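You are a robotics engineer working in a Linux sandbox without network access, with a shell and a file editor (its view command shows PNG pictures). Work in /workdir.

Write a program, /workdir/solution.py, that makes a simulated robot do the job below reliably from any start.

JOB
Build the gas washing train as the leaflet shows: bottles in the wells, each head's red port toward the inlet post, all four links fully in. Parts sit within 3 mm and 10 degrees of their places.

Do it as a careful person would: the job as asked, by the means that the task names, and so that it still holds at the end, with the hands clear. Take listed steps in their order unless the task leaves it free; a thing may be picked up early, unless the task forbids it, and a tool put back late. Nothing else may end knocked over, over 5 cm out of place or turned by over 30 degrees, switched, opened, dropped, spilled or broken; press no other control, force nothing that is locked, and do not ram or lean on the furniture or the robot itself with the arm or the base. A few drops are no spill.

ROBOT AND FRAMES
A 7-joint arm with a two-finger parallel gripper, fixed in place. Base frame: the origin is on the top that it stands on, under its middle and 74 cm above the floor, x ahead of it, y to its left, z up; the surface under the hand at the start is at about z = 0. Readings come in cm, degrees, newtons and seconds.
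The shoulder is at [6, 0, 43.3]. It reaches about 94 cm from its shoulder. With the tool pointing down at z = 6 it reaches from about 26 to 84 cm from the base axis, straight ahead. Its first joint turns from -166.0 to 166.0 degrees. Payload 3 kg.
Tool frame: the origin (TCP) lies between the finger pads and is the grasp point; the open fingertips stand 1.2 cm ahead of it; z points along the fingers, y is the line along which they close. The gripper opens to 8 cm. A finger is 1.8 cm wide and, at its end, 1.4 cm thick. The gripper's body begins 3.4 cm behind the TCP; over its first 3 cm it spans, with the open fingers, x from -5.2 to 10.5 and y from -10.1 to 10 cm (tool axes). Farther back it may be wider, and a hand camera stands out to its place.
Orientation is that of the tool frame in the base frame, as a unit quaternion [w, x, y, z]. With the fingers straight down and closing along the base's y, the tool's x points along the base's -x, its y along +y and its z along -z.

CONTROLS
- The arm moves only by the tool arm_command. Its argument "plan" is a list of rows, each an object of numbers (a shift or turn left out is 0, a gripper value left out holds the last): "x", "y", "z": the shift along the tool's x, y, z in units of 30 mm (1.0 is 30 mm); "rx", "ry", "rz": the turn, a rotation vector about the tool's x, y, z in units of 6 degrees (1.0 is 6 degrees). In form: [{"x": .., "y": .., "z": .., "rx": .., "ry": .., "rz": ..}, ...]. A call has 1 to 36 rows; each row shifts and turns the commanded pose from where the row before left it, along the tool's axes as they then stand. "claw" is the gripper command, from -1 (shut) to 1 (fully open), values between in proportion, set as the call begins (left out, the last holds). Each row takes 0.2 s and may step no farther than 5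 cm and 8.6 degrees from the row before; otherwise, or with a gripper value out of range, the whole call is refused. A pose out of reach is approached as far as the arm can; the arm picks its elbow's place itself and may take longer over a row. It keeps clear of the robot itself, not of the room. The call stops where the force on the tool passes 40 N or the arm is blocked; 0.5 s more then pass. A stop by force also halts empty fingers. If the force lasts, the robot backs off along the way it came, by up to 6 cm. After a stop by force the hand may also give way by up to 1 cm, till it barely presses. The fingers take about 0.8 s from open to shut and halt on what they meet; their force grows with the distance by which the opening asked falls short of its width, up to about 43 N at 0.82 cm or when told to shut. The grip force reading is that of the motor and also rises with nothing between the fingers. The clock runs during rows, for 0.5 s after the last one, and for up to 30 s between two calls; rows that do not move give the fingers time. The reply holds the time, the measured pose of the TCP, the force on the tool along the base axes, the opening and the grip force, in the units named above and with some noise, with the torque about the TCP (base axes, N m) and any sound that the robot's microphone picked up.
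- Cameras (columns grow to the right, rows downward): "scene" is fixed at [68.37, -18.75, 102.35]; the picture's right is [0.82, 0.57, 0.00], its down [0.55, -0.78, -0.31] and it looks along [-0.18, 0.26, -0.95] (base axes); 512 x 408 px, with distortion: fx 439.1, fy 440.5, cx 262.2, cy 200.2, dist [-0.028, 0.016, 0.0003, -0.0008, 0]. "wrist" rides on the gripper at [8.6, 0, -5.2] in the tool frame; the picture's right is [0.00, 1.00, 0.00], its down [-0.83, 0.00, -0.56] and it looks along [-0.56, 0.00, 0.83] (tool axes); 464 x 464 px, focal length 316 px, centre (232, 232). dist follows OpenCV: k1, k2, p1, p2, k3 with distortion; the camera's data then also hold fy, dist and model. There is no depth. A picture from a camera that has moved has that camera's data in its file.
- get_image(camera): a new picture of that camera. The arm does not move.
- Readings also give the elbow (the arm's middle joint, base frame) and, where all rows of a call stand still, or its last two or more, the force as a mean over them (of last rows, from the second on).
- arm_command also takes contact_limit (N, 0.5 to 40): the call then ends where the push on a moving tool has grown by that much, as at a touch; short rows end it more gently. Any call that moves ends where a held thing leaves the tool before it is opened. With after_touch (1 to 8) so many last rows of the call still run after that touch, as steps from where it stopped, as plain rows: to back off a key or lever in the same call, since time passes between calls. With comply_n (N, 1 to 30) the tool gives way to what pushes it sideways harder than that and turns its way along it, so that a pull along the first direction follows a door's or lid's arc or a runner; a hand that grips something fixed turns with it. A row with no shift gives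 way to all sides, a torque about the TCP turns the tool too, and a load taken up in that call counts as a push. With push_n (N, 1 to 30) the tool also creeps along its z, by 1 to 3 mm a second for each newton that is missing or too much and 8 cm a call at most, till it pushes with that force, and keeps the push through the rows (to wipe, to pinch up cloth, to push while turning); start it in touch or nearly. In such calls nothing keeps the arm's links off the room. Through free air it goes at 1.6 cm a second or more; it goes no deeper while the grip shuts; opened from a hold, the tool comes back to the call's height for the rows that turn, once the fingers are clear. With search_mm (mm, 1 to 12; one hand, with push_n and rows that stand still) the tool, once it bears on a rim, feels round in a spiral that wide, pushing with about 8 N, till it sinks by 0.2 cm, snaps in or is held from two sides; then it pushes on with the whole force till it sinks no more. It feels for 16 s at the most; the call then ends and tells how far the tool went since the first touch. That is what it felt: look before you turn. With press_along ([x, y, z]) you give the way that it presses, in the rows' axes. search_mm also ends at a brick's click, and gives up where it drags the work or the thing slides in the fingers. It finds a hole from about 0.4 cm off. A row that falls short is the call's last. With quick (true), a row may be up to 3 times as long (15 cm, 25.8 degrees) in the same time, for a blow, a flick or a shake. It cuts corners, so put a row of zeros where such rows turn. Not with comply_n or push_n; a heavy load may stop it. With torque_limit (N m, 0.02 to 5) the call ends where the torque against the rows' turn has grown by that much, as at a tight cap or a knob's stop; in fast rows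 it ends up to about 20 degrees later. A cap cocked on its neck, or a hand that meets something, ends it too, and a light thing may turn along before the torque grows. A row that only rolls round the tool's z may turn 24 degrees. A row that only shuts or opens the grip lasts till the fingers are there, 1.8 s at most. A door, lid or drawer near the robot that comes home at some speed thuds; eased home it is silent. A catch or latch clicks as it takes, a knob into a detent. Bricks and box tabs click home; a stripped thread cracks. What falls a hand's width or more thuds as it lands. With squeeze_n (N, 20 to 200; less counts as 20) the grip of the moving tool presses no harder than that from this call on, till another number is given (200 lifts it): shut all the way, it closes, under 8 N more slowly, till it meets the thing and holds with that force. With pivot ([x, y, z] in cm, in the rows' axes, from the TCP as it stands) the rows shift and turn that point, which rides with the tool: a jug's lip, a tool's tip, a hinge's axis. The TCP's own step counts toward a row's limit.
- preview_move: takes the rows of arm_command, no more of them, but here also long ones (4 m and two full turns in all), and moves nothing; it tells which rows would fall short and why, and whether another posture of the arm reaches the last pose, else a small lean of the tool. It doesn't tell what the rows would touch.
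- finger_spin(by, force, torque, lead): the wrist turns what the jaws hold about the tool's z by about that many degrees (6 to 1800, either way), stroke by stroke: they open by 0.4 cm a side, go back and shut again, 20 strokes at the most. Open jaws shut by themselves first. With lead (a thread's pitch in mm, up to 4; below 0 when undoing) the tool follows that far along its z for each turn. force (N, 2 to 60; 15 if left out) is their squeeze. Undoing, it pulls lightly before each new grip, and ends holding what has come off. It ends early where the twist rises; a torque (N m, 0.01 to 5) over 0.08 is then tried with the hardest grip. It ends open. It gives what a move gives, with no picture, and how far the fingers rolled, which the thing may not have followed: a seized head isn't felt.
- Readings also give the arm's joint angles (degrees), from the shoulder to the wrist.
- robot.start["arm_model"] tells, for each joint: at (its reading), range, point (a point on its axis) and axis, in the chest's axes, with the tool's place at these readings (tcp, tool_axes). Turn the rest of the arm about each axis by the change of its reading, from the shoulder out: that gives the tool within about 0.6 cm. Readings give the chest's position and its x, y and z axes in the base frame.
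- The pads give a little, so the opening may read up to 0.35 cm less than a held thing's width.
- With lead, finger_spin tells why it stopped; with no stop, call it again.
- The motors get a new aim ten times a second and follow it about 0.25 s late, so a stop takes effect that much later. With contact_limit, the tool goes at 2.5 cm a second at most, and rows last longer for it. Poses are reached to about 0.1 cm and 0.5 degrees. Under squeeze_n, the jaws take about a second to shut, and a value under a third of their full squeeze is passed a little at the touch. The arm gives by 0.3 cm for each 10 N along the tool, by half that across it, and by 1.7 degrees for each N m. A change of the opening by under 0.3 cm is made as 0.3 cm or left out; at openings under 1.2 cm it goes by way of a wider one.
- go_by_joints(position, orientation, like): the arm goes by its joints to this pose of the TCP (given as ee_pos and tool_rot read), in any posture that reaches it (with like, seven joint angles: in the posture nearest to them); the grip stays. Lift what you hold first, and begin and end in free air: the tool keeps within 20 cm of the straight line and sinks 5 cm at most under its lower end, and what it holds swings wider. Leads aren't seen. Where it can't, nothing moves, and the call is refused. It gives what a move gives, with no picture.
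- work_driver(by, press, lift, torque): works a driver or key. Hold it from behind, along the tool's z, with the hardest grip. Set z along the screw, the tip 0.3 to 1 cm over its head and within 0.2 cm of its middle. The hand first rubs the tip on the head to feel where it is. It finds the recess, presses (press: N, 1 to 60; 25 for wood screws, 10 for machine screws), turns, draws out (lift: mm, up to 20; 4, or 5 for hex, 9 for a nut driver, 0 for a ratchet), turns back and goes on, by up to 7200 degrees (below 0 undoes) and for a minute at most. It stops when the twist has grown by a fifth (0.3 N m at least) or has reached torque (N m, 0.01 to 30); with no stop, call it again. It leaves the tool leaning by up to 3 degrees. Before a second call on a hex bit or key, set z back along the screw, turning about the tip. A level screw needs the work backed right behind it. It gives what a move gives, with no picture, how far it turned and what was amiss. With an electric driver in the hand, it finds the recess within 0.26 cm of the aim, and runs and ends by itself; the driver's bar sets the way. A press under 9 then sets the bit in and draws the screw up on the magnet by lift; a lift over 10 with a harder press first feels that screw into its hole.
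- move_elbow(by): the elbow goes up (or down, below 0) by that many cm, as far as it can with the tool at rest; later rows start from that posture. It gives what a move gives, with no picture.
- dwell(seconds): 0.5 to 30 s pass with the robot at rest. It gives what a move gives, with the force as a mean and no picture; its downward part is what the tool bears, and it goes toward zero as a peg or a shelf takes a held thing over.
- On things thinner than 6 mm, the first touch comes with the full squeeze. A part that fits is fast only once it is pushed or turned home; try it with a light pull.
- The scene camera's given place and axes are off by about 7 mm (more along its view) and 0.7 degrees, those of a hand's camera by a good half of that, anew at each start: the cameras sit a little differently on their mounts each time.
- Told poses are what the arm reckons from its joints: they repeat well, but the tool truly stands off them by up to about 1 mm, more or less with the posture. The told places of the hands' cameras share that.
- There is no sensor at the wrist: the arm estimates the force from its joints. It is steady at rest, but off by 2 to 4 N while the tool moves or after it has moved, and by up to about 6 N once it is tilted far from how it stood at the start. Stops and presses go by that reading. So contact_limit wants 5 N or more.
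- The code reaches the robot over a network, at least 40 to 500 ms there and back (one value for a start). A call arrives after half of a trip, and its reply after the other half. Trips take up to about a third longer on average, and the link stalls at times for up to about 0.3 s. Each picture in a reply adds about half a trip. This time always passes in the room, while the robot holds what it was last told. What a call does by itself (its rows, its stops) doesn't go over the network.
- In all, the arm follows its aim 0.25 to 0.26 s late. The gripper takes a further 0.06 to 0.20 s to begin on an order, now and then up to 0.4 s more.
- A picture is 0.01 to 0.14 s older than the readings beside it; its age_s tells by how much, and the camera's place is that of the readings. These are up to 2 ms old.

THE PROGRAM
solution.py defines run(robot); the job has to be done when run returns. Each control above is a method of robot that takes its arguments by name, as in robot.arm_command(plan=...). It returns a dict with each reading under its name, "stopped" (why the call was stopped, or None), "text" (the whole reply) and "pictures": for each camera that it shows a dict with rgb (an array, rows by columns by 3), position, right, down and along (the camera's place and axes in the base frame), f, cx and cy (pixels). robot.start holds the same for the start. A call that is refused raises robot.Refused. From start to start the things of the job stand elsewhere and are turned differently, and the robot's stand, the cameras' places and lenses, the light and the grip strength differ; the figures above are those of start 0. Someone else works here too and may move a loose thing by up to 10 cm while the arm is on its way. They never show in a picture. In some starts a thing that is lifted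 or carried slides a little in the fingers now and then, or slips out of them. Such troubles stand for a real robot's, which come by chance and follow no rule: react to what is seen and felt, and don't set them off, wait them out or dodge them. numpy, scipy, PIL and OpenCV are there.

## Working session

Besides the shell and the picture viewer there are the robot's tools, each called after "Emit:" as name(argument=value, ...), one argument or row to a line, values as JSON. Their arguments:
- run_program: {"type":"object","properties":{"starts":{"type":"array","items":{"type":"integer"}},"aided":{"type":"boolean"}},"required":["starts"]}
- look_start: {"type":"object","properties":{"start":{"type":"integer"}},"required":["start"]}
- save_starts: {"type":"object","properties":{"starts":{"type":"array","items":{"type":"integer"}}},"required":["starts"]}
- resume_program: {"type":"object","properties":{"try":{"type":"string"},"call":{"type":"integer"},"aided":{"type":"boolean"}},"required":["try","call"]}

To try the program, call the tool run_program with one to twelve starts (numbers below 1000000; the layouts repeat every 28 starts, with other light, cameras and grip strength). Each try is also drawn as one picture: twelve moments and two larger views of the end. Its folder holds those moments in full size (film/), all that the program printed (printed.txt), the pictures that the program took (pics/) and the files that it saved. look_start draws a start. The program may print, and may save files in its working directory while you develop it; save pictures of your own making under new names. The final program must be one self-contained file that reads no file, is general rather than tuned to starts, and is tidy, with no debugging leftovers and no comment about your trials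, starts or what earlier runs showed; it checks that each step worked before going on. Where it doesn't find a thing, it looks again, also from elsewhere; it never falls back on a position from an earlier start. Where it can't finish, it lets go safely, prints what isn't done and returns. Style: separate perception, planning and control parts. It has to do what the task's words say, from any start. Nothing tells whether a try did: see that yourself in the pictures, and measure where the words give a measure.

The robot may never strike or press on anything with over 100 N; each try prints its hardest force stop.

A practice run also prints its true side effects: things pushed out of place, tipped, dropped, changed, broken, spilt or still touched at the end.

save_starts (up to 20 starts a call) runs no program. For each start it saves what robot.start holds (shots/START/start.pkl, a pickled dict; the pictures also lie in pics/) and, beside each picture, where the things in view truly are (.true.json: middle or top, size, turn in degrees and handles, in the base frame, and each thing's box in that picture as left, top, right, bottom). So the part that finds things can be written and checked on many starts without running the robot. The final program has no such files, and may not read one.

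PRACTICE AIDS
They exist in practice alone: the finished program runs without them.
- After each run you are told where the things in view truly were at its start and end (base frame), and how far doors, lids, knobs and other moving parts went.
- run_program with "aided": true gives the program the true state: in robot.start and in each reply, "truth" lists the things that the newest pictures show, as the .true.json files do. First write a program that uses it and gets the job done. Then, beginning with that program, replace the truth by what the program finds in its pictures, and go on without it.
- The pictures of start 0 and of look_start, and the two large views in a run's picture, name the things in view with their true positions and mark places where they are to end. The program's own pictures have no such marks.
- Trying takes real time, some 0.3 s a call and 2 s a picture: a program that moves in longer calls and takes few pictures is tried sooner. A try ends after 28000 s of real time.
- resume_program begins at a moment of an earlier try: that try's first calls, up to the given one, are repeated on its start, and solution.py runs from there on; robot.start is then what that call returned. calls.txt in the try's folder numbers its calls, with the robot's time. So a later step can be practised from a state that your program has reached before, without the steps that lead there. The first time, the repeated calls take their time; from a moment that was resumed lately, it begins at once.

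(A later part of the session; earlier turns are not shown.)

```bash
cd /workdir; cat src/b3_parts.py
```

```text
# How far a fit lets a part be off: along three axes in cm, and about them in degrees.
FREE, LEVEL, SLIDING = (1, 1, 1, 20, 20, 20), (1, 1, 0, 0, 0, 20), (1, 1, 0, 0, 0, 0)
SNUG, HELD, SWUNG = (0.3, 0.3, 0.3, 2, 2, 5), (0.03, 0.06, 0.1, 0, 0), (0.05, 0.06, 0.3, 0, 5)


def grip_outline(view, frame):
    """The edges of a link's blue grip that form its outline in a view."""
    eye, core = carry(inverse(frame), view.eye) - GRIP_Z * UP, GRIP_HALF - GRIP_ROUNDING
    curves = []
    for along, (a, b) in enumerate(((1, 2), (2, 0), (0, 1))):
        for side_a, side_b in itertools.product((-1, 1), repeat=2):
            if (side_a * eye[a] > core[a]) != (side_b * eye[b] > core[b]):
                points, tangents = np.zeros((5, 3)), np.tile(np.eye(3)[along], (5, 1))
                points[:, along] = np.linspace(-0.95, 0.95, 5) * core[along]
                points[:, a], points[:, b] = side_a * core[a], side_b * core[b]
                out = unit(np.cross(tangents, eye - points))
                out *= np.sign((out * points).sum(1, keepdims=True))
                curves.append((points + GRIP_ROUNDING * out + GRIP_Z * UP, tangents, out))
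    return joined(curves)


def tube_root(view, frame):
    """Where the tube enters the end of a link's grip that faces the camera."""
    end = np.sign(carry(inverse(frame), view.eye)[0]) * GRIP_HALF[0]
    spokes = circle(1.0, 24)[:, ::-1]
    points = spokes * LEG_RADIUS + (end, 0, GRIP_Z)
    sight = unit(carry(inverse(frame), view.eye) - points)
    plain = ((sight * spokes).sum(1) > 0.25) & (np.abs(sight[:, 0]) > 0.4)
    return points[plain], np.cross([1, 0, 0], spokes)[plain], spokes[plain]


def leg_lines(view, frame):
    """The middle lines of a link's legs."""
    points = np.array([(x, 0, z) for x in (-LEG_X, LEG_X) for z in np.linspace(0.4, LEG_LENGTH - 0.3, 4)])
    return points, np.tile(UP, (len(points), 1)), unit(np.cross(UP, carry(inverse(frame), view.eye) - points))


def band_line(view, frame, edge=0):
    """The middle line of a bottle's blue band, or its lower (-1) or upper (1) edge.

    These are its near side, and its far side as seen through the mouth.
    """
    points, tangents, spokes = ring(BAND_RADIUS, (0, 0, BAND_Z + edge * BAND_WIDTH / 2), 36)
    sight = unit(carry(inverse(frame), view.eye) - points)
    facing = (sight * spokes).sum(1)
    plain = (facing > 0.22) | ((facing < -0.3) & (sight[:, 2] > 0.4))
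    return points[plain], tangents[plain], np.tile(UP * (edge or 1), (plain.sum(), 1))


def end_edge(view, frame, radius, z, end, x=0.0):
    """The stretch of a cylinder's lower (end = -1) or upper (1) edge that belongs to its outline."""
    points, tangents, spokes = ring(radius, (x, 0, z), 20)
    sight = unit(carry(inverse(frame), view.eye) - points)
    outer = (sight * spokes).sum(1) * np.sign(sight[:, 2] * end) < -0.4
    return points[outer], tangents[outer], spokes[outer]


def side_outline(kind, view, frame):
    """The outline of a part's round pieces, as seen from the side."""
    if kind == "bottle":
        return joined([flanks(view, frame, BOTTLE_RADIUS, np.linspace(0.6, BAND_Z - 1.2, 7)),
                       end_edge(view, frame, BOTTLE_RADIUS, 0, -1), end_edge(view, frame, BOTTLE_RADIUS, BOTTLE_HEIGHT, 1)])
    if kind == "link":
        return joined([end_edge(view, frame, LEG_RADIUS - 0.04, 0, -1, x) for x in (-LEG_X, LEG_X)])
    return joined([flanks(view, frame, HEAD_RADIUS, np.linspace(-1.7, -0.3, 4)),
                   end_edge(view, frame, PLUG_RADIUS - 0.15, 0.1 - PLUG_END, -1),
                   flanks(view, frame, TUBE_RADIUS - 0.06, np.linspace(0.4 - HEAD_LENGTH, -5, 6), -PORT_OFFSET)])


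def port_outline(view, frame, x, red, reach, solids):
    """The red ring round a port, or the edge of a plain port."""
    if red:
        return trace_outline(view, view.red_edge, frame, ring(RED_RADIUS, (x, 0, 0), 20), reach, "fall", 0.03, solids)
    return trace_outline(view, view.light, frame, ring(PORT_RADIUS, (x, 0, 0), 14), reach, "rise", 0.04, solids)


def side_on(view, frame, least):
    """Whether a view looks across the frame's z axis, by at least that angle."""
    return least < angle_between(view.eye - frame[:3, 3], frame[:3, 2]) < 180 - least


def part_outlines(kind, view, frame, reach, solids):
    """What a view shows of a part: the outline of its coloured mark first, then its other lines."""
    scale = view.scale(Part(kind, frame).mark)
    reach, close = max(2.0, reach * scale), scale > 24

    def trace(image, curve, pattern, least, hiding=()):
        return trace_outline(view, image, frame, curve, reach, pattern, least, [*solids, *hiding])

    if kind == "link":
        grip = part_solids(kind, frame)[-1:]
        outlines = [trace(view.blue_edge, grip_outline(view, frame), "fall", 0.025)]
        if close:
            outlines += [trace(view.blue_edge, tube_root(view, frame), "rise", 0.025),
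                         trace(view.light, side_outline(kind, view, frame), "step", 0.012, part_solids(kind, frame))]
        elif side_on(view, frame, 25):
            outlines.append(trace(view.busy, leg_lines(view, frame), 2 * LEG_RADIUS * scale + 1, 0.12, grip))
    elif kind == "bottle":
        lean = np.sin(np.radians(angle_between(view.eye - carry(frame, BAND_Z * UP), frame[:3, 2])))
        if BAND_WIDTH * scale * lean > 7:
            outlines = [trace(view.blue_edge, joined([band_line(view, frame, edge) for edge in (-1, 1)]), "fall", 0.01)]
        else:
            outlines = [trace(view.blue_edge, band_line(view, frame), 0.8 * BAND_WIDTH * scale * lean, 0.012)]
        if side_on(view, frame, 15 if close else 30):
            outlines.append(trace(view.light, side_outline(kind, view, frame), "step", 0.012))
    else:
        outlines = [trace_outline(view, view.light, frame, top_rim(view, frame, (0, 0, 0)), reach, "fall", 0.04, solids)]
        if angle_between(view.eye - frame[:3, 3], frame[:3, 2]) < 78:
            outlines = [port_outline(view, frame, x, x < 0, reach, solids) for x in (-PORT_OFFSET, PORT_OFFSET)] + outlines
        if close:
            outlines.append(trace(view.light, side_outline(kind, view, frame), "step", 0.012, part_solids(kind, frame)[:1]))
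    return outlines


def fit_part(kind, views, frame, solids, freedom=FREE, reaches=(0.5, 0.25, 0.12), pivot=None):
    """Fits a part's pose to the views. Returns it with its agreement."""
    mark = Part(kind, frame).mark
    views = [v for v in views if v.covers(v.project(mark))]

    def tracer(guess, reach):
        return [o for view in views for o in part_outlines(kind, view, guess, reach, solids)]

    frame = fit_pose(frame, tracer, reaches, freedom, pose(mark) if pivot is None else pivot)
    return frame, agreement(kind, views, frame, solids)


def agreement(kind, views, frame, solids):
    """The shares of a part's mark and of its other lines that the views show where they belong."""
    close, sought = np.zeros(2), np.zeros(2)
    for view in views:
        allowed = 0.7 + 0.04 * view.scale(Part(kind, frame).mark)
        for index, outline in enumerate(part_outlines(kind, view, frame, 0.25, solids)):
            close[min(index, 1)] += (np.abs(outline.misfit(frame)) < allowed).sum()
            sought[min(index, 1)] += outline.sought
    return close / (sought + 4)


def directions(count):
    """Unit vectors spread evenly over the sphere."""
    z = np.linspace(1, -1, count)
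    around = np.arange(count) * np.pi * (3 - np.sqrt(5))
    return np.c_[np.sqrt(1 - z * z) * np.cos(around), np.sqrt(1 - z * z) * np.sin(around), z]


def unrest(kind, frames, solids):
    """How far a part would stick in the solids or float above them, for each frame."""
    points = np.concatenate([s.surface(2.2) for s in part_solids(kind, np.eye(4))])
    placed = points @ frames[:, :3, :3].transpose(0, 2, 1) + frames[:, None, :3, 3]
    upright = frames[:, 2, 2] > 0.95
    gaps = [s.distance(placed).min(1) for s in solids]
    return np.abs(np.min([np.where(upright & s.holed, np.maximum(g, 0), g) for s, g in zip(solids, gaps)], axis=0))


def leaders(frames, scores, count, apart):
    """The best frames whose z axes are that many degrees apart."""
    kept = []
    for frame in frames[np.argsort(-scores)[:200]]:
        if len(kept) < count and all(angle_between(frame[:3, 2], other[:3, 2]) > apart for other in kept):
            kept.append(frame)
    return kept


def guess_link(views, spot, solids):
    """Likely poses of a link whose grip shows as the spot."""
    point = locate_grip(views, spot, solids) if spot.thickness > 0.28 * spot.length else None
    if point is None:
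        return []
    views = [v for v in views if v.sees(point, solids)]
    spins = np.array([turn("z", yaw) @ shift(z=-GRIP_Z) for yaw in range(0, 180, 15)])
    frames = (np.array([frame_along(point, z) for z in directions(260)])[:, None] @ spins).reshape(-1, 4, 4)
    frames = frames[unrest("link", frames, [s for s in solids if s.distance(point) < 6]) < 0.7]
    if not len(frames):
        return []
    corners = np.array(list(itertools.product((-0.9, 0.9), repeat=3))) * GRIP_HALF + GRIP_Z * UP
    tube = [(x, 0, z) for x in (-LEG_X, LEG_X) for z in (0.3, 1.1, 1.9, 2.7, 3.3)]
    blue = [v.blue_mask for v in views]
    metal = [cv2.GaussianBlur(v.busy * (1 - spread(b, 1.0)), (0, 0), 0.2 * v.scale(point)) for v, b in zip(views, blue)]
    return leaders(frames, evidence(views, blue, frames, corners) + evidence(views, metal, frames, tube), 4, 35)


def guess_bottle(views, spot, solids):
    """Likely poses of a bottle, standing or lying, whose band shows as the spot."""
    guesses = []
    for level in (BOARD_TOP + BAND_Z, BOARD_TOP + BOTTLE_RADIUS + 0.8):
        point = spot.at_height(level)
        near = [v for v in views if v.sees(point, solids)]
        if not near or not 1.2 < spot.length * np.linalg.norm(point - spot.view.eye) < 5.5:
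            continue
        if level > BAND_Z:
            centres = [spot.at_height(floor + BAND_Z) for floor in (0, BOARD_TOP, WELL_FLOOR)]
            steps, axes = np.arange(-1.8, 1.81, 0.2), [np.eye(4)]
        else:
            centres = [spot.at_height(z + 0.8) - 0.8 * UP for z in BOTTLE_RADIUS + np.arange(0, 2.6, 0.5)]
            steps = np.arange(-1.2, 1.21, 0.3)
            axes = [turn("z", yaw) @ turn("y", lean) for yaw in range(0, 180, 15) for lean in (72, 90, 108)]
        places = np.array([pose(centre + (x, y, 0)) for centre in centres for x in steps for y in steps])
        frames = (places[:, None] @ np.array(axes)).reshape(-1, 4, 4)
        bands = [spread(v.blue_mask - cv2.morphologyEx(v.blue_mask, cv2.MORPH_OPEN, disc(0.45 * v.scale(point))), 1.0)
                 for v in near]
        best = frames[evidence(near, bands, frames, circle(BOTTLE_RADIUS, 14)).argmax()]
        if level > BAND_Z:
            guesses.append(best @ shift(z=-BAND_Z))
            continue
        for flip, lean in itertools.product((0, 180), (72, 90)):
            guess = pose(best[:3, 3]) @ turn("z", heading(best[:3, 2]) + flip) @ turn("y", lean) @ shift(z=-BAND_Z)
            guesses += [guess] if guess[2, 3] > 0.3 else []
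    return guesses


@dataclass
class Spot:
    """A blue patch in a view; its length and thickness are angles in radians."""
    view: View
    ray: np.ndarray
    length: float
    thickness: float

    def at_height(self, z):
        return self.view.eye + np.multiply.outer((z - self.view.eye[2]) / min(self.ray[2], -0.05), self.ray)

    def belongs_to(self, part):
        """Whether it is a part's blue mark, or that mark mirrored in a link's legs."""
        points, allowed = part.mark[None], {"link": 1.6, "bottle": 2.0, "head": 0.0}[part.kind]
        if part.kind == "link" and self.thickness * np.linalg.norm(part.mark - self.view.eye) < 2.5 * LEG_RADIUS:
            points = np.r_[points, carry(part.pose, [(x, 0, z) for x in (-LEG_X, LEG_X) for z in (0.8, 2.6)])]
        return np.linalg.norm(np.cross(points - self.view.eye, self.ray), axis=1).min() < allowed

    def is_print(self, leaflet):
        sheet = inverse(leaflet @ turn("x", LEAFLET_SLOPE))
        eye, ray = carry(sheet, self.view.eye), sheet[:3, :3] @ self.ray
        depth = -eye[2] / min(ray[2], -0.01)
        x, y, _ = eye + depth * ray
        known = np.linalg.norm(np.subtract(LEAFLET_PRINTS, (x, y)), axis=1).min() < 1.3
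        return abs(x) < LEAFLET_WIDTH / 2 and 0 < y < LEAFLET_LENGTH and (known or self.length * depth < 2.1)


def blue_spots(view):
    """The blue patches in a view."""
    mask = ((view.blue_mask > 0.25) & (view.hidden == 0)).astype(np.uint8)
    inside, spots = cv2.distanceTransform(mask, cv2.DIST_L2, 3), []
    count, labels, boxes, _ = cv2.connectedComponentsWithStats(mask)
    for label in range(1, count):
        if boxes[label, cv2.CC_STAT_AREA] >= 14:
            pixels = np.argwhere(labels == label)[:, ::-1]
            middle, sides, _ = cv2.minAreaRect(pixels.astype(np.float32))
            sizes = np.array([max(sides), 2 * inside[pixels[:, 1], pixels[:, 0]].max() - 1]) / view.focal[0]
            spots.append(Spot(view, view.ray(middle), *sizes))
    return spots


def locate_grip(views, spot, solids):
    """Where along a spot's ray the other views show a link's grip as well, or None."""
    points = spot.at_height(np.arange(0.5, TRAIN_TOP + 5, 0.15))
    ranges = np.linalg.norm(points - spot.view.eye, axis=1)
    fitting = (np.abs(spot.thickness * ranges - 1.6) < 0.9) & (np.min([s.distance(points) for s in solids], 0) > 0.35)
    fitting &= np.min([s.distance(points) for s in solids], 0) < 5
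    points, score = points[fitting], np.zeros(fitting.sum())
    for view in views if len(points) else ():
        if angle_between(view.eye - points[0], -spot.ray) > 7:
            blue = cv2.GaussianBlur(view.blue_mask, (0, 0), 0.45 * view.scale(points[0]))
            score += (sample(blue, view.project(points)) - 0.3) * view.sees(points, solids)
    return points[score.argmax()] if len(points) and score.max() > 0.2 else None


def rated_fit(kind, views, guess, solids):
    """A part's pose, fitted from a guess, and how well the views bear it out."""
    frame, (mark, lines) = fit_part(kind, views, guess, solids)
    body = carry(frame, part_solids(kind, np.eye(4))[0].surface(2.2))
    shown = np.any([view.sees(body, solids) for view in views], axis=0).mean()
    return frame, mark + 0.5 * (lines - max(0, unrest(kind, frame[None], solids)[0] - 0.3) - max(0, 0.5 - shown))


def best_fit(kind, views, guesses, solids):
    """The part that the views bear out best, starting from each guess, or None."""
    fits = sorted((rated_fit(kind, views, guess, solids) for guess in guesses), key=lambda fit: -fit[1])
    if fits and kind == "bottle" and not Part(kind, fits[0][0]).upright:
        reversed_bottle = fits[0][0] @ shift(z=BAND_Z) @ turn("y", 180) @ shift(z=-BAND_Z)
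        fits.append(rated_fit(kind, views, reversed_bottle, solids))
    frame, score = max(fits, key=lambda fit: fit[1], default=(None, 0))
    return Part(kind, frame) if score > 0.75 else None


def strange_spots(view, scene):
    """The blue patches in a view that neither the known parts nor the leaflet account for."""
    spots = [spot for spot in blue_spots(view) if not any(spot.belongs_to(part) for part in scene.parts)]
    return [spot for spot in spots if scene.leaflet is None or not spot.is_print(scene.leaflet)]


def find_blue_parts(views, scene):
    """The links and bottles that the views show besides the scene's parts, and the spots left unexplained."""
    spots = sorted((s for v in views for s in strange_spots(v, scene)), key=lambda s: -s.length * s.thickness)
    solids, known = scene.screens(), list(scene.parts)
    for kind, guess in (("link", guess_link), ("bottle", guess_bottle)):
        for spot in spots:
            if not any(spot.belongs_to(part) for part in known):
                part = best_fit(kind, views, guess(views, spot, solids), solids)
                if part and all(np.linalg.norm(part.mark - other.mark) > 1.2 for other in known):
                    known.append(part)
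    return known[len(scene.parts):], [s for s in spots if not any(s.belongs_to(part) for part in known)]


def find_head(views, site, solids):
    """The pose of a head that stands upright at about the site, or None."""
    views = [v for v in views if v.sees(site[:3, 3], solids)]
    if not views:
        return None
    steps = np.arange(-1.3, 1.31, 0.1)
    frames = frames_around(pose(site[:3, 3]), steps, steps, [0])
    red = frames[evidence(views, [v.red_mask for v in views], frames, circle(RED_RADIUS - 0.12, 10)).argmax()]
    yaw = heading(site[:3, 3] - red[:3, 3])
    fits = [fit_part("head", views, red @ turn("z", yaw + aside) @ shift(x=PORT_OFFSET), solids, LEVEL, (0.25, 0.12))
            for aside in (0, -18, 18)]
    frame, (mark, lines) = max(fits, key=lambda fit: fit[1].sum())
    return frame if mark > 0.4 and lines > 0.15 else None


def in_sight(part, view, solids):
    """Whether a view has most of a part's mark in it. A bottle's band doesn't show from straight above."""
    if part.kind == "bottle" and not side_on(view, part.pose @ shift(z=BAND_Z), 22):
        return False
    radius = {"bottle": BAND_RADIUS, "head": PORT_OFFSET + RED_RADIUS, "link": GRIP_HALF[0]}[part.kind]
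    points = part.mark + circle(radius, 12) @ part.pose[:3, :3].T
    return view.sees(points, solids).mean() > 0.55


def find_again(part, view, solids):
    """The pose of a part that a view shows at about its known place, or None."""
    if part.kind == "head" and part.upright:
        return find_head([view], part.pose, solids)
    frame, (mark, _) = fit_part(part.kind, [view], part.pose, solids, LEVEL)
    return frame if mark > 0.3 else None


def resting_poses(part, level):
    """The part's pose made exact for each way it can rest on something level; level is the table's height."""
    frame, poses = part.pose, []
    if part.tilt < 14:
        floors = {"bottle": (0, BOARD_TOP, WELL_FLOOR), "link": (0, BOARD_TOP, TRAIN_TOP - PORT_DEPTH),
                  "head": (RACK_TOP + HEAD_HEIGHT, TRAIN_TOP)}[part.kind]
        poses = [shift(*part.mark[:2], level + z) @ turn("z", heading(frame[:3, 0])) for z in floors]
    elif abs(part.tilt - 90) < 14 and (part.kind == "bottle" or part.kind == "link" and abs(frame[2, 1]) > 0.99):
        height, back = (BOTTLE_RADIUS, BAND_Z) if part.kind == "bottle" else (GRIP_HALF[1], GRIP_Z)
        flat = turn("z", heading(frame[:3, 2])) @ turn("y", 90) @ turn("z", -90 * np.sign(frame[2, 1] or 1))
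        poses = [shift(*part.mark[:2], level + z + height) @ flat @ shift(z=-back) for z in (0, BOARD_TOP)]
    return [p for p in poses if abs(Part(part.kind, p).mark[2] - part.mark[2]) < 0.3]


def settle(part, views, scene):
    """Refits a part, knowing that it rests on something level, if the views allow for that."""
    solids = scene.screens(without=[part])
    free = agreement(part.kind, views, part.pose, solids)
    part.level = False
    for guess in resting_poses(part, scene.kit[2, 3]):
        frame, shares = fit_part(part.kind, views, guess, solids, (1, 1, 0.1, 0, 0, 20), (0.2, 0.12))
        frame[2, 3] = guess[2, 3]
        if part.upright or (shares.sum() > free.sum() - 0.15 and unrest(part.kind, frame[None], solids)[0] < 0.15):
            part.pose, part.level = frame, True
    if part.kind == "bottle" and not part.upright:
        part.pose = frame_along(part.pose[:3, 3], part.pose[:3, 2])


def fit_held(kind, view, frame):
    """The pose of a part that the fingers took at the frame, or None. It may have slid or swung between the pads."""
    view = view.without_fingers()
    across = view.tool[:3, 1]
    level = unit(np.cross(across, UP))
    pivot = pose(view.tool[:3, 3], np.c_[level, across, np.cross(level, across)])
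    best, best_score, slides = None, 0.4, (0, 0.3, 0.6, 0.9, 1.2, 1.6)
    for freedom, starts, doubt, enough in (
            (HELD, [(0, 0)], 0.0, 0.85), (HELD, [(slide, 0) for slide in slides[1:]], 0.03, 0.62),
            (SWUNG, itertools.product(slides[::2], (0, -7, 7, -15, 15, -25, 25)), 0.15, 0)):
        for slide, lean in starts:
            guess = pivot @ shift(z=-slide) @ turn("y", lean) @ inverse(pivot) @ frame
            other, (mark, lines) = fit_part(kind, [view], guess, [], (*freedom, 3 * (kind == "head")), pivot=pivot)
            if mark + 0.3 * lines - doubt > best_score:
                best, best_score = other, mark + 0.3 * lines - doubt
        if best_score > enough:
            break
    return best


def locate_ring(views, point, trace):
    """Where a ring near the point really is, or None. trace(view, frame, reach) finds its outline."""
    def tracer(frame, reach):
        return [trace(view, frame, max(2.0, reach * view.scale(point))) for view in views]

    frame = fit_pose(pose(point), tracer, (0.3, 0.2, 0.1), SLIDING, pose(point))
    close = sum((np.abs(o.misfit(frame)) < 1.2).sum() for o in tracer(frame, 0.15))
    return frame[:3, 3] if close >= 8 * len(views) else None


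def locate_port(views, point, red, solids):
    return locate_ring(views, point, lambda view, frame, reach: port_outline(view, frame, 0, red, reach, solids))


def locate_well(views, point, solids):
    return locate_ring(views, point, lambda view, frame, reach: trace_outline(
        view, view.light, frame, ring(WELL_RADIUS, count=32), reach, "step", 0.025, solids))


def is_gone(part, view, solids):
    """Whether a view looks right at the place of a link's grip or a bottle's band and shows no blue."""
    if part.kind == "link":
        points = part.mark + circle(0.3, 6)
    elif part.kind == "bottle" and side_on(view, part.pose @ shift(z=BAND_Z), 22):
        points = carry(part.pose, band_line(view, part.pose)[0])
    else:
        return False
    if len(points) < 6 or not view.sees(points, solids).all():
        return False
    return sample(spread(view.blue_mask, 1.0), view.project(points)).mean() < 0.08
```

```bash
cd /workdir; cat src/d3_work.py
```

```text
ENTRY = {"bottle": BLOCK_TOP - WELL_FLOOR, "head": 1.3, "link": PORT_DEPTH}  # how deep a part goes into its seat
MOST_TROUBLES, MOST_MOVES = 25, 50


class Builder:
    """Carries the moves out and checks each step."""

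    def __init__(self, robot):
        self.arm, self.scene = Arm(robot), Scene()
        self.lookout = Lookout(self.arm, self.scene)
        self.planner = Planner(self.arm.router, self.scene)
        self.held, self.grasp, self.origin, self.moves = None, None, None, 0

    def glide(self, *tools):
        """Moves through free air, along straight lines."""
        if not self.arm.line(*[(tool, 2.0) for tool in tools]):
            self.check_hold()
            raise Trouble(f"a move was stopped: {self.arm.stopped}")

    def creep(self, *tools):
        """Moves slowly along straight lines, feeling for anything in the way."""
        if not self.arm.line(*[(tool, 0.5) for tool in tools], contact_limit=8):
            self.check_hold()
            raise Trouble("something was touched on the way")

    def withdraw(self, kind, slant, top):
        """Takes the hand from a part's place up to the pose `top`."""
        if slant:
            self.creep(withdrawn(self.arm.aim, BEND, slant))
        self.glide(lifted(self.arm.aim, STRAIGHT[kind] - BEND * bool(slant)), top)

    def check_hold(self):
        """Raises Trouble if the part has left the fingers."""
        if self.held is not None and abs(self.arm.width - self.grasp.width + 0.05) > min(0.45, 0.7 * self.grasp.width):
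            part, self.held = self.held, None
            part.pose = self.arm.pose @ inverse(self.grasp.hold)
            self.lookout.forget(part)
            raise Trouble(f"the {part.kind} is not in the fingers")

    def hand(self, opening):
        """The balls that cover the hand and what it holds."""
        return hand_balls(opening) + (load_balls(self.held.kind, inverse(self.grasp.hold)) if self.held else [])

    def hover(self, visit):
        """Brings the hand over a place. Returns the tool's pose there."""
        try:
            if not self.arm.travel(self.scene.solids(without=[self.held]), visit.joints, self.hand(visit.grasp.opening)):
                raise Trouble("no clear way was found")
        finally:
            self.check_hold()
        return self.arm.aim

    def pick(self, part, visit):
        """Takes a part and lifts it."""
        arm, grasp, hold = self.arm, visit.grasp, inverse(part.pose) @ visit.tool

        def above(height):
            return withdrawn(part.pose @ hold, height, visit.slant)

        arm.claw(grasp.opening)
        top = self.hover(visit)
        view = self.lookout.look()
        self.lookout.confirm(part, view)
        self.lookout.check_surroundings(view, part.mark)
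        self.creep(above(STRAIGHT[part.kind]), above(3.5))
        self.lookout.confirm(part, self.lookout.look())
        self.glide(above(3.0))
        for _ in range(2):
            if arm.line((above(BEND), 0.5), (above(0), 0.5), contact_limit=7) or pose_gap(arm.pose, above(0))[0] < 0.35:
                break
        else:
            self.lookout.forget(part)
            arm.router.shunned.append(visit.joints)
            raise Trouble(f"the hand met something on its way to the {part.kind}")
        if arm.stopped:
            self.glide(lifted(arm.pose, 0.1))
        arm.claw(0)
        off = inverse(above(0)) @ arm.pose
        off[1, 3] = 0  # the fingers bring the part to their middle
        width = grasp.width if grasp.exact else max(arm.width + 0.05, 0.3)
        self.held, self.grasp = part, replace(grasp, hold=grasp.hold @ off, width=width)
        self.origin = replace(visit, frame=above(0) @ inverse(grasp.hold))
        self.check_hold()
        self.withdraw(part.kind, visit.slant, top)
        self.check_hold()

    def look_at_load(self):
        """Measures how the part sits in the fingers. Returns the view."""
        view, part = self.lookout.look(), self.held
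        frame = fit_held(part.kind, view, view.tool @ inverse(self.grasp.hold)) if self.grasp.exact else None
        if frame is not None:
            self.grasp = replace(self.grasp, hold=inverse(frame) @ view.tool)
        part.pose = view.tool @ inverse(self.grasp.hold)
        return view

    def over(self, frame, height):
        """The tool's pose that puts the held part that high over a frame."""
        return lifted(frame @ self.grasp.hold, height)

    def height_over(self, frame):
        return self.arm.pose[2, 3] - self.over(frame, 0)[2, 3]

    def push_home(self, goal):
        """Lowers the held part into its seat. Tells whether it is all the way in."""
        arm = self.arm
        for feel in (True, False):
            arm.line((lifted(arm.aim, self.over(goal, -0.7)[2, 3] - arm.aim[2, 3]), 0.5), contact_limit=8)
            self.check_hold()
            if self.height_over(goal) < 0.3:
                return True
            if feel:
                arm.feel_for_hole()
        return False

    def seat(self, move):
        """Puts the held part into the train."""
        kind = move.part.kind
        top = self.hover(move.place)
        for _ in range(3):
            goal = self.lookout.find_seat(move, self.look_at_load())
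            if kind == "head":  # its dip tube is off the middle and goes in first
                entry = goal @ shift(x=0.6)
                self.creep(self.over(entry, STRAIGHT[kind]))
                if not self.arm.line((self.over(entry, 5.0), 0.5), contact_limit=7):
                    self.glide(self.over(entry, STRAIGHT[kind]), top)
                    continue
            else:
                self.creep(self.over(goal, STRAIGHT[kind]))
            self.creep(self.over(goal, ENTRY[kind] + 1.2))
            self.look_at_load()
            self.creep(self.over(goal, ENTRY[kind] + 0.7))
            if self.push_home(goal):
                return self.release(goal, top)
            self.glide(lifted(self.arm.aim, STRAIGHT[kind] - ENTRY[kind]), top)
        raise Trouble(f"the {kind} did not go in")

    def park(self, visit, swung=False):
        """Sets the held part down at a spare place. One that has swung in the fingers touches down early."""
        kind, frame, slack = self.held.kind, visit.frame, 0.4 if self.grasp.exact else 1.6
        top = self.hover(visit)
        for height in (STRAIGHT[kind], STRAIGHT[kind] - 1.5):
            self.look_at_load()
            if not self.arm.line((self.over(frame, height), 0.5), contact_limit=8):
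                break
        else:
            self.arm.line((self.over(frame, slack), 0.5), (self.over(frame, -0.15), 0.1), contact_limit=6)
        self.check_hold()
        if self.height_over(frame) > (BOTTLE_HEIGHT if swung else slack):
            self.scene.suspects.append(frame[:3, 3])
            raise Trouble("something is in the way at the spare place")
        self.release(frame, top)

    def release(self, frame, top):
        """Lets go of the part, backs off and checks that it stays where it was put."""
        part, self.held = self.held, None
        part.pose, part.level = frame, True
        if part.kind == "bottle" and not part.upright:
            part.pose = frame_along(frame[:3, 3], frame[:3, 2])
        self.arm.claw(self.grasp.opening)
        self.withdraw(part.kind, 0, top)
        if self.grasp.exact:
            self.lookout.confirm(part, self.lookout.look())
            part.seated = self.scene.seat_of(part) is not None
        else:
            self.lookout.forget(part)
            self.lookout.find_anew(part)

    def rise(self):
        """Takes the hand up, out from among the parts."""
        for tool in self.planner.escape(self.arm.pose, self.arm.joints, self.hand(self.arm.width), self.held):
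            if not self.arm.line((tool, 1.0), contact_limit=12):
                break

    def make_safe(self):
        """Empties the hand, at a spare place or else where the part came from, and takes it up."""
        for attempt in range(5):
            try:
                self.check_hold()
                if self.held is None:
                    break
                self.rise()
                origin = replace(self.origin, grasp=self.grasp)
                visit = self.planner.refuge(self.held, origin, self.arm.joints) if attempt < 3 else None
                self.park(visit or origin, swung=attempt > 0 or not self.grasp.exact)
            except Trouble as trouble:
                print(f"{trouble}; trying again")
        if self.held is not None:
            self.arm.line((lifted(self.arm.aim, -25), 0.5), contact_limit=6)
            self.lookout.forget(self.held)
            self.held = None
        if self.arm.shut:
            self.arm.claw(self.grasp.opening)
        self.rise()

    def step(self):
        """Makes the next move. Tells whether the job is done."""
        if not any(self.scene.open_seats(kind) for kind in STAGES):
            self.lookout.audit()
            if any(self.scene.open_seats(kind) for kind in STAGES):
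                raise Trouble("the train is not as it should be")
            return True
        move = self.planner.next_move(self.arm.joints)
        if move is None:
            self.arm.router.shunned.clear()
            for part in self.scene.parts[:]:
                if not part.seated:
                    self.lookout.forget(part)
            raise Trouble("no way was found to go on")
        move.part.moves += 1
        self.moves += 1
        self.pick(move.part, move.pick)
        if move.seats:
            self.seat(move)
        else:
            self.park(move.place)
        return False

    def build(self):
        """Works until the job is done or too much has gone wrong. Tells whether it is done."""
        for _ in range(MOST_TROUBLES):
            try:
                if self.scene.kit is None:
                    self.lookout.take_stock(self.lookout.find_bench(), OUTSKIRTS)
                else:
                    self.lookout.survey()
                while self.moves < MOST_MOVES:
                    if self.step():
                        return True
                return False
            except Trouble as trouble:
                print(f"{trouble}; looking again")
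                self.make_safe()
        return False


def run(robot):
    builder = Builder(robot)
    if builder.build():
        print("The gas washing train is built.")
    elif builder.scene.kit is None:
        print("Nothing is done: the kit was not found.")
    else:
        print("Not done:", ", ".join(f"{kind} {index + 1}" for kind in STAGES for index in builder.scene.open_seats(kind)))
```

```bash
cd /workdir; cat src/d2_look.py; cat dev.py; cat lg.sh; cat rl.py
```

```text
# Where the hand's camera stands and what it aims at, in the kit's frame; for some, the way the fingers face.
OVERVIEW = (((-20, -6, 43), (-28, -4, 0)), ((-4, -12, 43), (-5, -5, 0)), ((15, -10, 43), (17, -5, 0)))
CALIBRATION = (((0, -22, 25), (-2, -6, 4), 90), ((-6, -7, 27), (-7, -7, 5), 180), ((-10, -7, 27), (-8, -7, 5), 0))
SURVEY = (((-22, -20, 40), (-27, -18, 0)), ((-24, 6, 40), (-26, 9, 0)), ((-3, 8, 40), (-3, 14, 0)),
          ((13, 2, 32), (14, 4, 3)), ((24, 11, 37), (27, 12, 0)), ((27, 0, 34), (25, 0, 0)),
          ((22, -22, 36), (27, -17, 0)))
OUTSKIRTS = tuple(((x * 0.85, min(y * 0.8, 12), 38), (x, y, 0)) for x, y in (
    (-42, -12), (-42, 12), (-25, 26), (25, 24), (40, 10), (40, -14), (14, -28), (-14, -28)))
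AUDIT = (((-9, -17, 29), (-4, 0, 12)), ((3, -7, 33), (1, 0, 12)), ((14, -17, 29), (6, 0, 12)))
# The same in the base frame, for when the kit has not been found.
SEARCH = (((38, -8, 45), (45, -20, 0)), ((50, 0, 45), (72, 0, 0)), ((38, 8, 45), (45, 20, 0)))


class Lookout:
    """Takes the hand's camera round and keeps the scene up to date."""

    def __init__(self, arm, scene):
        self.arm, self.scene = arm, scene
        self.camera = HandCamera(arm.robot.start["pictures"]["wrist"], arm.pose)
        self.evidence = {}  # for each part, the views taken since it last moved
        self.studied = []  # points that close-ups were taken of
        self.alarms = []  # points where something unknown has been glimpsed before
        self.lost_near = None

    def look(self):
        return self.camera.view(self.arm.picture("wrist"), self.arm.pose[:3, 3], self.arm.width)

    def look_from(self, sights, facings=range(0, 360, 30)):
        """A list with the view from the best of the sights (eye, target, cost); empty if none can be had."""
        solids, balls = self.scene.solids(), hand_balls(self.arm.width)
        for joints in itertools.islice(self.arm.router.viewpoints(solids, self.arm.joints, balls, sights, facings), 4):
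            if self.arm.travel(solids, joints, balls):
                return [self.look()]
        return []

    def tour(self, kit, stations):
        views = []
        for eye, target, *facing in stations:
            eye, target = carry(kit, eye), carry(kit, target)
            outward = unit(eye * [1, 1, 0])
            sights = [(eye + a * outward + b * UP, target, (abs(a) + b) / 8) for a, b in (
                (0, 0), (-6, 0), (6, 0), (0, 5), (-13, 0))]
            facings = [heading(kit[:3, 0]) + f + d for f in facing for d in (0, -30, 30)] or range(0, 360, 30)
            views += self.look_from(sights, facings)
        return views

    def close_ups(self, point):
        """Views of a point from three sides."""
        views, screens = [], self.scene.screens()
        self.studied.append(point)
        for bearing in heading(point) + np.array([180, 60, -60]):
            eyes = [(point + distance * (turn("z", bearing + aside) @ turn("y", slant))[:3, 2],
                     abs(aside) / 50 + abs(slant - 35) / 25 + (distance - 21) / 6)
                    for aside in (0, -40, 40) for slant in (35, 18) for distance in (21, 27)]
            views += self.look_from([(eye, point, cost + 3 * any(s.hides(eye, point) for s in screens))
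                                     for eye, cost in eyes])
        return views

    def find_bench(self):
        """Finds the kit, the error of the camera's mount and the leaflet. Returns the views taken."""
        scene, views = self.scene, []
        for bearing in (0, 45, -45, 0):
            score, kit = find_kit(views + [View(self.arm.picture("scene"))])
            if score > 0.3:
                scene.kit = kit
                views = self.tour(kit, OVERVIEW)
                score, kit = find_kit(views)
            if score > 0.3:
                scene.kit = kit
                views += self.tour(kit, CALIBRATION + SURVEY)
                scene.kit, self.camera.error = calibrate(views, kit)
                if scene.kit is not None:
                    scene.leaflet = find_leaflet(views, scene.kit)
                    return views
            scene.kit = None
            views = self.tour(turn("z", bearing), SEARCH)
        raise Trouble("the kit was not found")

    def forget(self, part):
        self.scene.parts.remove(part)
        self.evidence.pop(part, None)
        self.lost_near = part.mark

    def register(self, views):
        """Adds the parts that the views show to the scene. Returns them and the blue spots left unexplained."""
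        scene = self.scene
        for part in scene.parts[:]:
            if part not in self.evidence or self.evidence[part] is not views:
                if sum(is_gone(part, view, scene.screens()) for view in views) > 1:
                    self.forget(part)
        sites = [site for site in scene.head_sites()
                 if all(np.linalg.norm(head.mark - site[:3, 3]) > 2 for head in scene.of_kind("head"))]
        heads = [find_head(views, site, scene.screens()) for site in sites if "head" in scene.missing()]
        found = [Part("head", frame, level=True) for frame in heads if frame is not None]
        scene.parts += found
        blue, spots = find_blue_parts(views, scene)
        for part in blue:
            settle(part, views, scene)
        scene.parts += blue
        for part in found + blue:
            part.seated, self.evidence[part] = scene.seat_of(part) is not None, views
        return found + blue, spots

    def is_news(self, point):
        return self.scene.is_near(point) and all(np.linalg.norm(point - seen) > 3.5 for seen in self.studied)

    def take_stock(self, views, stations):
        """Looks on until all parts are known. Parts that lie, and unclear spots, get close-ups."""
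        scene, stations = self.scene, list(stations)
        while True:
            found, spots = self.register(views)
            lying = [part for part in found if not part.upright and self.is_news(part.mark)]
            leads = [point for point in (spot.at_height(2.5) for spot in spots) if self.is_news(point)]
            if lying:
                for part in lying:
                    self.forget(part)
                    views += self.close_ups(part.mark)
            elif not scene.missing():
                break
            elif leads and len(self.studied) < 6:
                views += self.close_ups(leads[0])
            elif stations:
                views += self.tour(scene.kit, stations[:3])
                del stations[:3]
            else:
                break
        self.studied, scene.suspects = [], []

    def stations(self):
        """The places to look from, starting with those nearest to where something has last changed."""
        stations = OVERVIEW + SURVEY + AUDIT[::2]
        if self.lost_near is not None:
            stations = sorted(stations, key=lambda s: np.linalg.norm((carry(self.scene.kit, s[1]) - self.lost_near)[:2]))
        return [*stations, *OUTSKIRTS]

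    def survey(self):
        """Brings the scene up to date after something has changed."""
        stations = self.stations()
        self.take_stock(self.tour(self.scene.kit, stations[:3]), stations[3:])

    def find_anew(self, part):
        """Finds out how a forgotten part lies, from about where it is thought to be."""
        known = list(self.scene.parts)
        self.take_stock(self.close_ups(part.mark), self.stations())
        for found in self.scene.of_kind(part.kind):
            if found not in known:
                found.moves = part.moves

    def check_surroundings(self, view, point):
        """Raises Trouble if the view shows that something has been moved near the point."""
        scene = self.scene
        for part in scene.parts:
            if not part.seated and is_gone(part, view, scene.solids(without=[part])):
                self.forget(part)
                raise Trouble(f"a {part.kind} is no longer where it was")
        for spot in strange_spots(view, scene):
            places = spot.at_height(np.array([2.5, BOARD_TOP + BAND_Z]))
            near = np.linalg.norm((places - point)[:, :2], axis=1).min() < 13 and scene.is_near(places[0])
            if near and all(np.linalg.norm(places[0] - alarm) > 4 for alarm in self.alarms):
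                self.lost_near = places[0]
                self.alarms.append(places[0])
                raise Trouble("something unknown is in the way")

    def confirm(self, part, view):
        """Refines a part's pose with a new view, if it is in sight. Raises Trouble if the part isn't there."""
        screens = self.scene.screens(without=[part])
        if not in_sight(part, view, screens):
            return
        frame = find_again(part, view, screens)
        if frame is None or np.linalg.norm(Part(part.kind, frame).mark - part.mark) > 0.6:
            self.forget(part)
            raise Trouble(f"a {part.kind} is not where it should be")
        if part.level:
            part.pose = frame
        else:
            self.evidence[part] = self.evidence[part] + [view]
            part.pose = fit_part(part.kind, self.evidence[part], part.pose, screens, FREE, (0.25, 0.12))[0]

    def find_seat(self, move, view):
        """The pose that a part has to end in, from where the view shows the well, the bottle or the ports."""
        scene, kind, frame = self.scene, move.part.kind, move.place.frame
        screens = scene.screens(without=[move.part])
        index = scene.seat_of(Part(kind, frame))
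        if kind == "bottle":
            rim = moved(frame, (BLOCK_TOP - WELL_FLOOR) * UP)[:3, 3]
            seen = locate_well([view], rim, screens)
            return frame if seen is None or np.linalg.norm(seen - rim) > 0.3 else moved(frame, seen - rim)
        if kind == "head":
            bottle = scene.seated_at("bottle", index)
            self.confirm(bottle, view)
            return moved(frame, (bottle.pose[:3, 3] - frame[:3, 3]) * [1, 1, 0])
        ports = []
        for place, red in ((index - 1, False), (index, True)):
            top = scene.seated_at("head", place).pose if place >= 0 else scene.kit @ shift(POST_X, 0, TRAIN_TOP)
            port = carry(top, (-PORT_OFFSET if red else PORT_OFFSET, 0, 0))
            seen = locate_port([view], port, red, screens)
            ports.append(port if seen is None or np.linalg.norm(seen - port) > 0.35 else seen)
        line = (ports[1] - ports[0]) * np.sign((ports[1] - ports[0]) @ frame[:3, 0])
        return shift(*np.mean(ports, 0)[:2], frame[2, 3]) @ turn("z", heading(line))

    def audit(self):
        """Looks at the finished train; forgets the parts that aren't in their seats."""
        views = self.tour(self.scene.kit, AUDIT)
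        for part in self.scene.parts[:]:
            frame, (mark, _) = fit_part(part.kind, views, part.pose, self.scene.screens(without=[part]), SNUG)
            seen = Part(part.kind, frame)
            if mark < 0.3 or self.scene.seat_of(seen) is None or abs(seen.mark[2] - part.mark[2]) > 0.25:
                self.forget(part)

# ---- development logging
import pickle as _pk, time as _tm, traceback as _tb
np.set_printoptions(precision=2,suppress=True,linewidth=200)
_L={'views':[],'events':[],'scenes':[]}; _out=open('dev.txt','w'); _B={}
def _log(*a): print('%6.1f'%_B.get('t',0),'#%d'%_B.get('n',0),*a,file=_out,flush=True)
def _kit(p): return (inverse(_B['b'].scene.kit)@p) if _B['b'].scene.kit is not None else p
def _d(p): q=_kit(p); return '(%.2f %.2f %.2f t%.1f y%.1f)'%(*q[:3,3],angle_between(q[:3,2],UP),heading(q[:3,0]))
def _wrap(cls,name,before=None,after=None):
    f=getattr(cls,name) if cls else globals()[name]
    def g(*a,**k):
        if before: before(*a,**k)
        r=f(*a,**k)
        if after: after(r,*a,**k)
        return r
    if cls: setattr(cls,name,g)
    else: globals()[name]=g
def _read(r,self,reply):
    _B['t']=reply['time_s']; _B['n']=_B.get('n',-1)+1
    if reply.get('stopped'): _log('  stop:',reply['stopped'][:70],'F',reply['wrist_force'],'w',reply['width'],'at',reply['ee_pos'])
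_wrap(Arm,'read',after=_read)
_pic=Arm.picture
def _picture(self,camera):
    r=self.robot.get_image(camera=camera); _B['n']+=1; _B['truth']=r.get('truth'); return r['pictures'][camera]
Arm.picture=_picture
def _view(v,self,picture,position,opening):
    v.index=len(_L['views']); _L['views'].append((dict(picture),np.array(position),opening,_B.get('truth')))
_wrap(HandCamera,'view',after=_view)
_MID={'link':2.25,'bottle':4.3,'head':-4.5}; _NM={'link':'tube link','bottle':'gas washing bottle','head':'bottle head'}
def _err(kind,frame):
    T=[t for t in (_B.get('truth') or []) if t['name']==_NM[kind]]
    if not T: return ''
    c=carry(frame,[0,0,_MID[kind]]); t=min(T,key=lambda t:np.linalg.norm(c-t['centre']))
    return 'ERR%s tt%s'%(c-t['centre'],t['tilt'])
def _stock(r,self,*a):
    _log('STOCK',len(_L['views']),'views; missing',self.scene.missing())
    for p in self.scene.parts:
        if not p.seated: _log('   ',p.kind,_d(p.pose),'level' if p.level else '')
_wrap(Lookout,'take_stock',after=_stock)
def _next0(self,j): _L['scenes'].append(_pk.dumps((self.scene.kit,self.scene.leaflet,[(p.kind,p.pose,p.level,p.seated,p.moves) for p in self.scene.parts],j))); _B['c']=_tm.process_time()
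def _next(m,self,j):
    if m is None: return _log('MOVE none')
    ln=lambda v: angle_between(v.tool[:3,2],-UP); g=m.pick.grasp
    _log('MOVE %d'%(len(_L['scenes'])-1),m.part.kind,_d(m.part.pose),'SEAT' if m.seats else 'PARK',_d(m.place.frame),'%s w%.1f lean %.0f/%.0f cost %.1f %.1f cpu %.0f'%('' if g.exact else 'PINCH',g.width,ln(m.pick),ln(m.place),m.pick.cost,m.place.cost,_tm.process_time()-_B['c']))
_wrap(Planner,'next_move',_next0,_next)
_conf=Lookout.confirm
def _confirm(self,part,view):
    f,sh=fit_part(part.kind,[view],part.pose,self.scene.screens(without=[part]),LEVEL); old=part.mark
    _L['events'].append(('confirm',view.index,part.kind,part.pose,f))
    _log('  confirm v%d'%view.index,part.kind,'' if in_sight(part,view,self.scene.screens(without=[part])) else 'HIDDEN',sh,'d',Part(part.kind,f).mark-old,_d(f),_err(part.kind,f))
    return _conf(self,part,view)
Lookout.confirm=_confirm
def _held(r,kind,view,frame):
    _L['events'].append(('held',view.index,kind,frame,r))
    if r is None: return _log('  held v%d NONE'%view.index)
    a,b=inverse(view.tool)@frame,inverse(view.tool)@r; m=b@inverse(a)
    _log('  held v%d'%view.index,agreement(kind,[view],r,[]),'d',m[:3,3],'rot',Rotation.from_matrix(m[:3,:3]).as_rotvec(degrees=True),_err(kind,r),'w',_B['b'].arm.width)
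_wrap(None,'fit_held',after=_held)
_wrap(Lookout,'find_seat',after=lambda r,self,move,view:_log('  seat at',_d(r)))
_wrap(None,'locate_ring',after=lambda r,views,point,trace:_log('   ring',None if r is None else r-point))
_wrap(Builder,'push_home',after=lambda r,self,goal:_log('  home',r,'off',self.arm.pose[:3,3]-self.over(goal,0)[:3,3],'F',self.arm.force))
_wrap(Arm,'feel_for_hole',after=lambda r,self:_log('  FEEL',self.pose[:3,3]))
_wrap(Lookout,'forget',before=lambda self,p:_log('  forget',p.kind,_d(p.pose)))
_ti=Trouble.__init__
def _trouble(self,*a): _log('TROUBLE',*a); Exception.__init__(self,*a)
Trouble.__init__=_trouble
_wrap(Builder,'build',before=lambda self:_B.update(b=self))
MOST_TROUBLES=10
_run=run
def run(robot):
    go=robot.go_by_joints
    def go2(**k):
        was=_B['b'].arm.joints.round().astype(int).tolist(); like=np.array(k['like'])
        try: r=go(**k)
        except robot.Refused as e: _log('  REFUSED',was,'->',like.round().astype(int).tolist(),np.array(k['position']),str(e)[:60]); raise
        if np.abs(like-r['joint angles']).max()>6: _log('  POSTURE',like.round().astype(int).tolist(),'got',np.round(r['joint angles']).astype(int).tolist())
        return r
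    robot.go_by_joints=go2
    try: _run(robot)
    except Exception: _log(_tb.format_exc()); print(_tb.format_exc()[-600:])
    finally:
        b=_B['b']; _L['error']=b.lookout.camera.error; _L['kit']=b.scene.kit; _L['leaflet']=b.scene.leaflet; _L['mount']=b.lookout.camera.mount
        _L['start']={k:v for k,v in robot.start.items() if k!='pictures'}
        _pk.dump(_L,open('log.pkl','wb')); _log('END cpu %.0f'%_tm.process_time())
#!/bin/bash
# short log: lg.sh run [from] [count]
grep -E "MOVE|TOW|TROUBLE|left the tool|STOCK|FEEL|NONE|home False|Error|blocked|passe|END" runs/$1/dev.txt | cut -c1-${W:-150} | tail -n +${2:-1} | head -${3:-40}
from draw import *
import glob
class Run:
    def __init__(s,name):
        s.dir=sorted(glob.glob(f'/workdir/runs/{name}*'),key=len)[0] if not name.startswith('/') else name
        s.L=L=pickle.load(open(s.dir+'/log.pkl','rb')); s.cam=HandCamera.__new__(HandCamera); s.cam.mount=L['mount']; s.cam.error=L['error']
        s.K=Kinematics(L['start']); s.R=Router(s.K)
    def v(s,i):
        p,pos,w,t=s.L['views'][i]; v=s.cam.view(p,pos,w); v.rgb=p['rgb']; v.truth=t; v.index=i; return v
    def scene(s,i):
        k,l,P,j=pickle.loads(s.L['scenes'][i]); sc=Scene(); sc.kit,sc.leaflet=k,l; sc.parts=[Part(*p) for p in P]; return sc,j
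def show(ims,cols=2,scale=1.0): mont(ims,'v/a.png',cols,scale,None)
```

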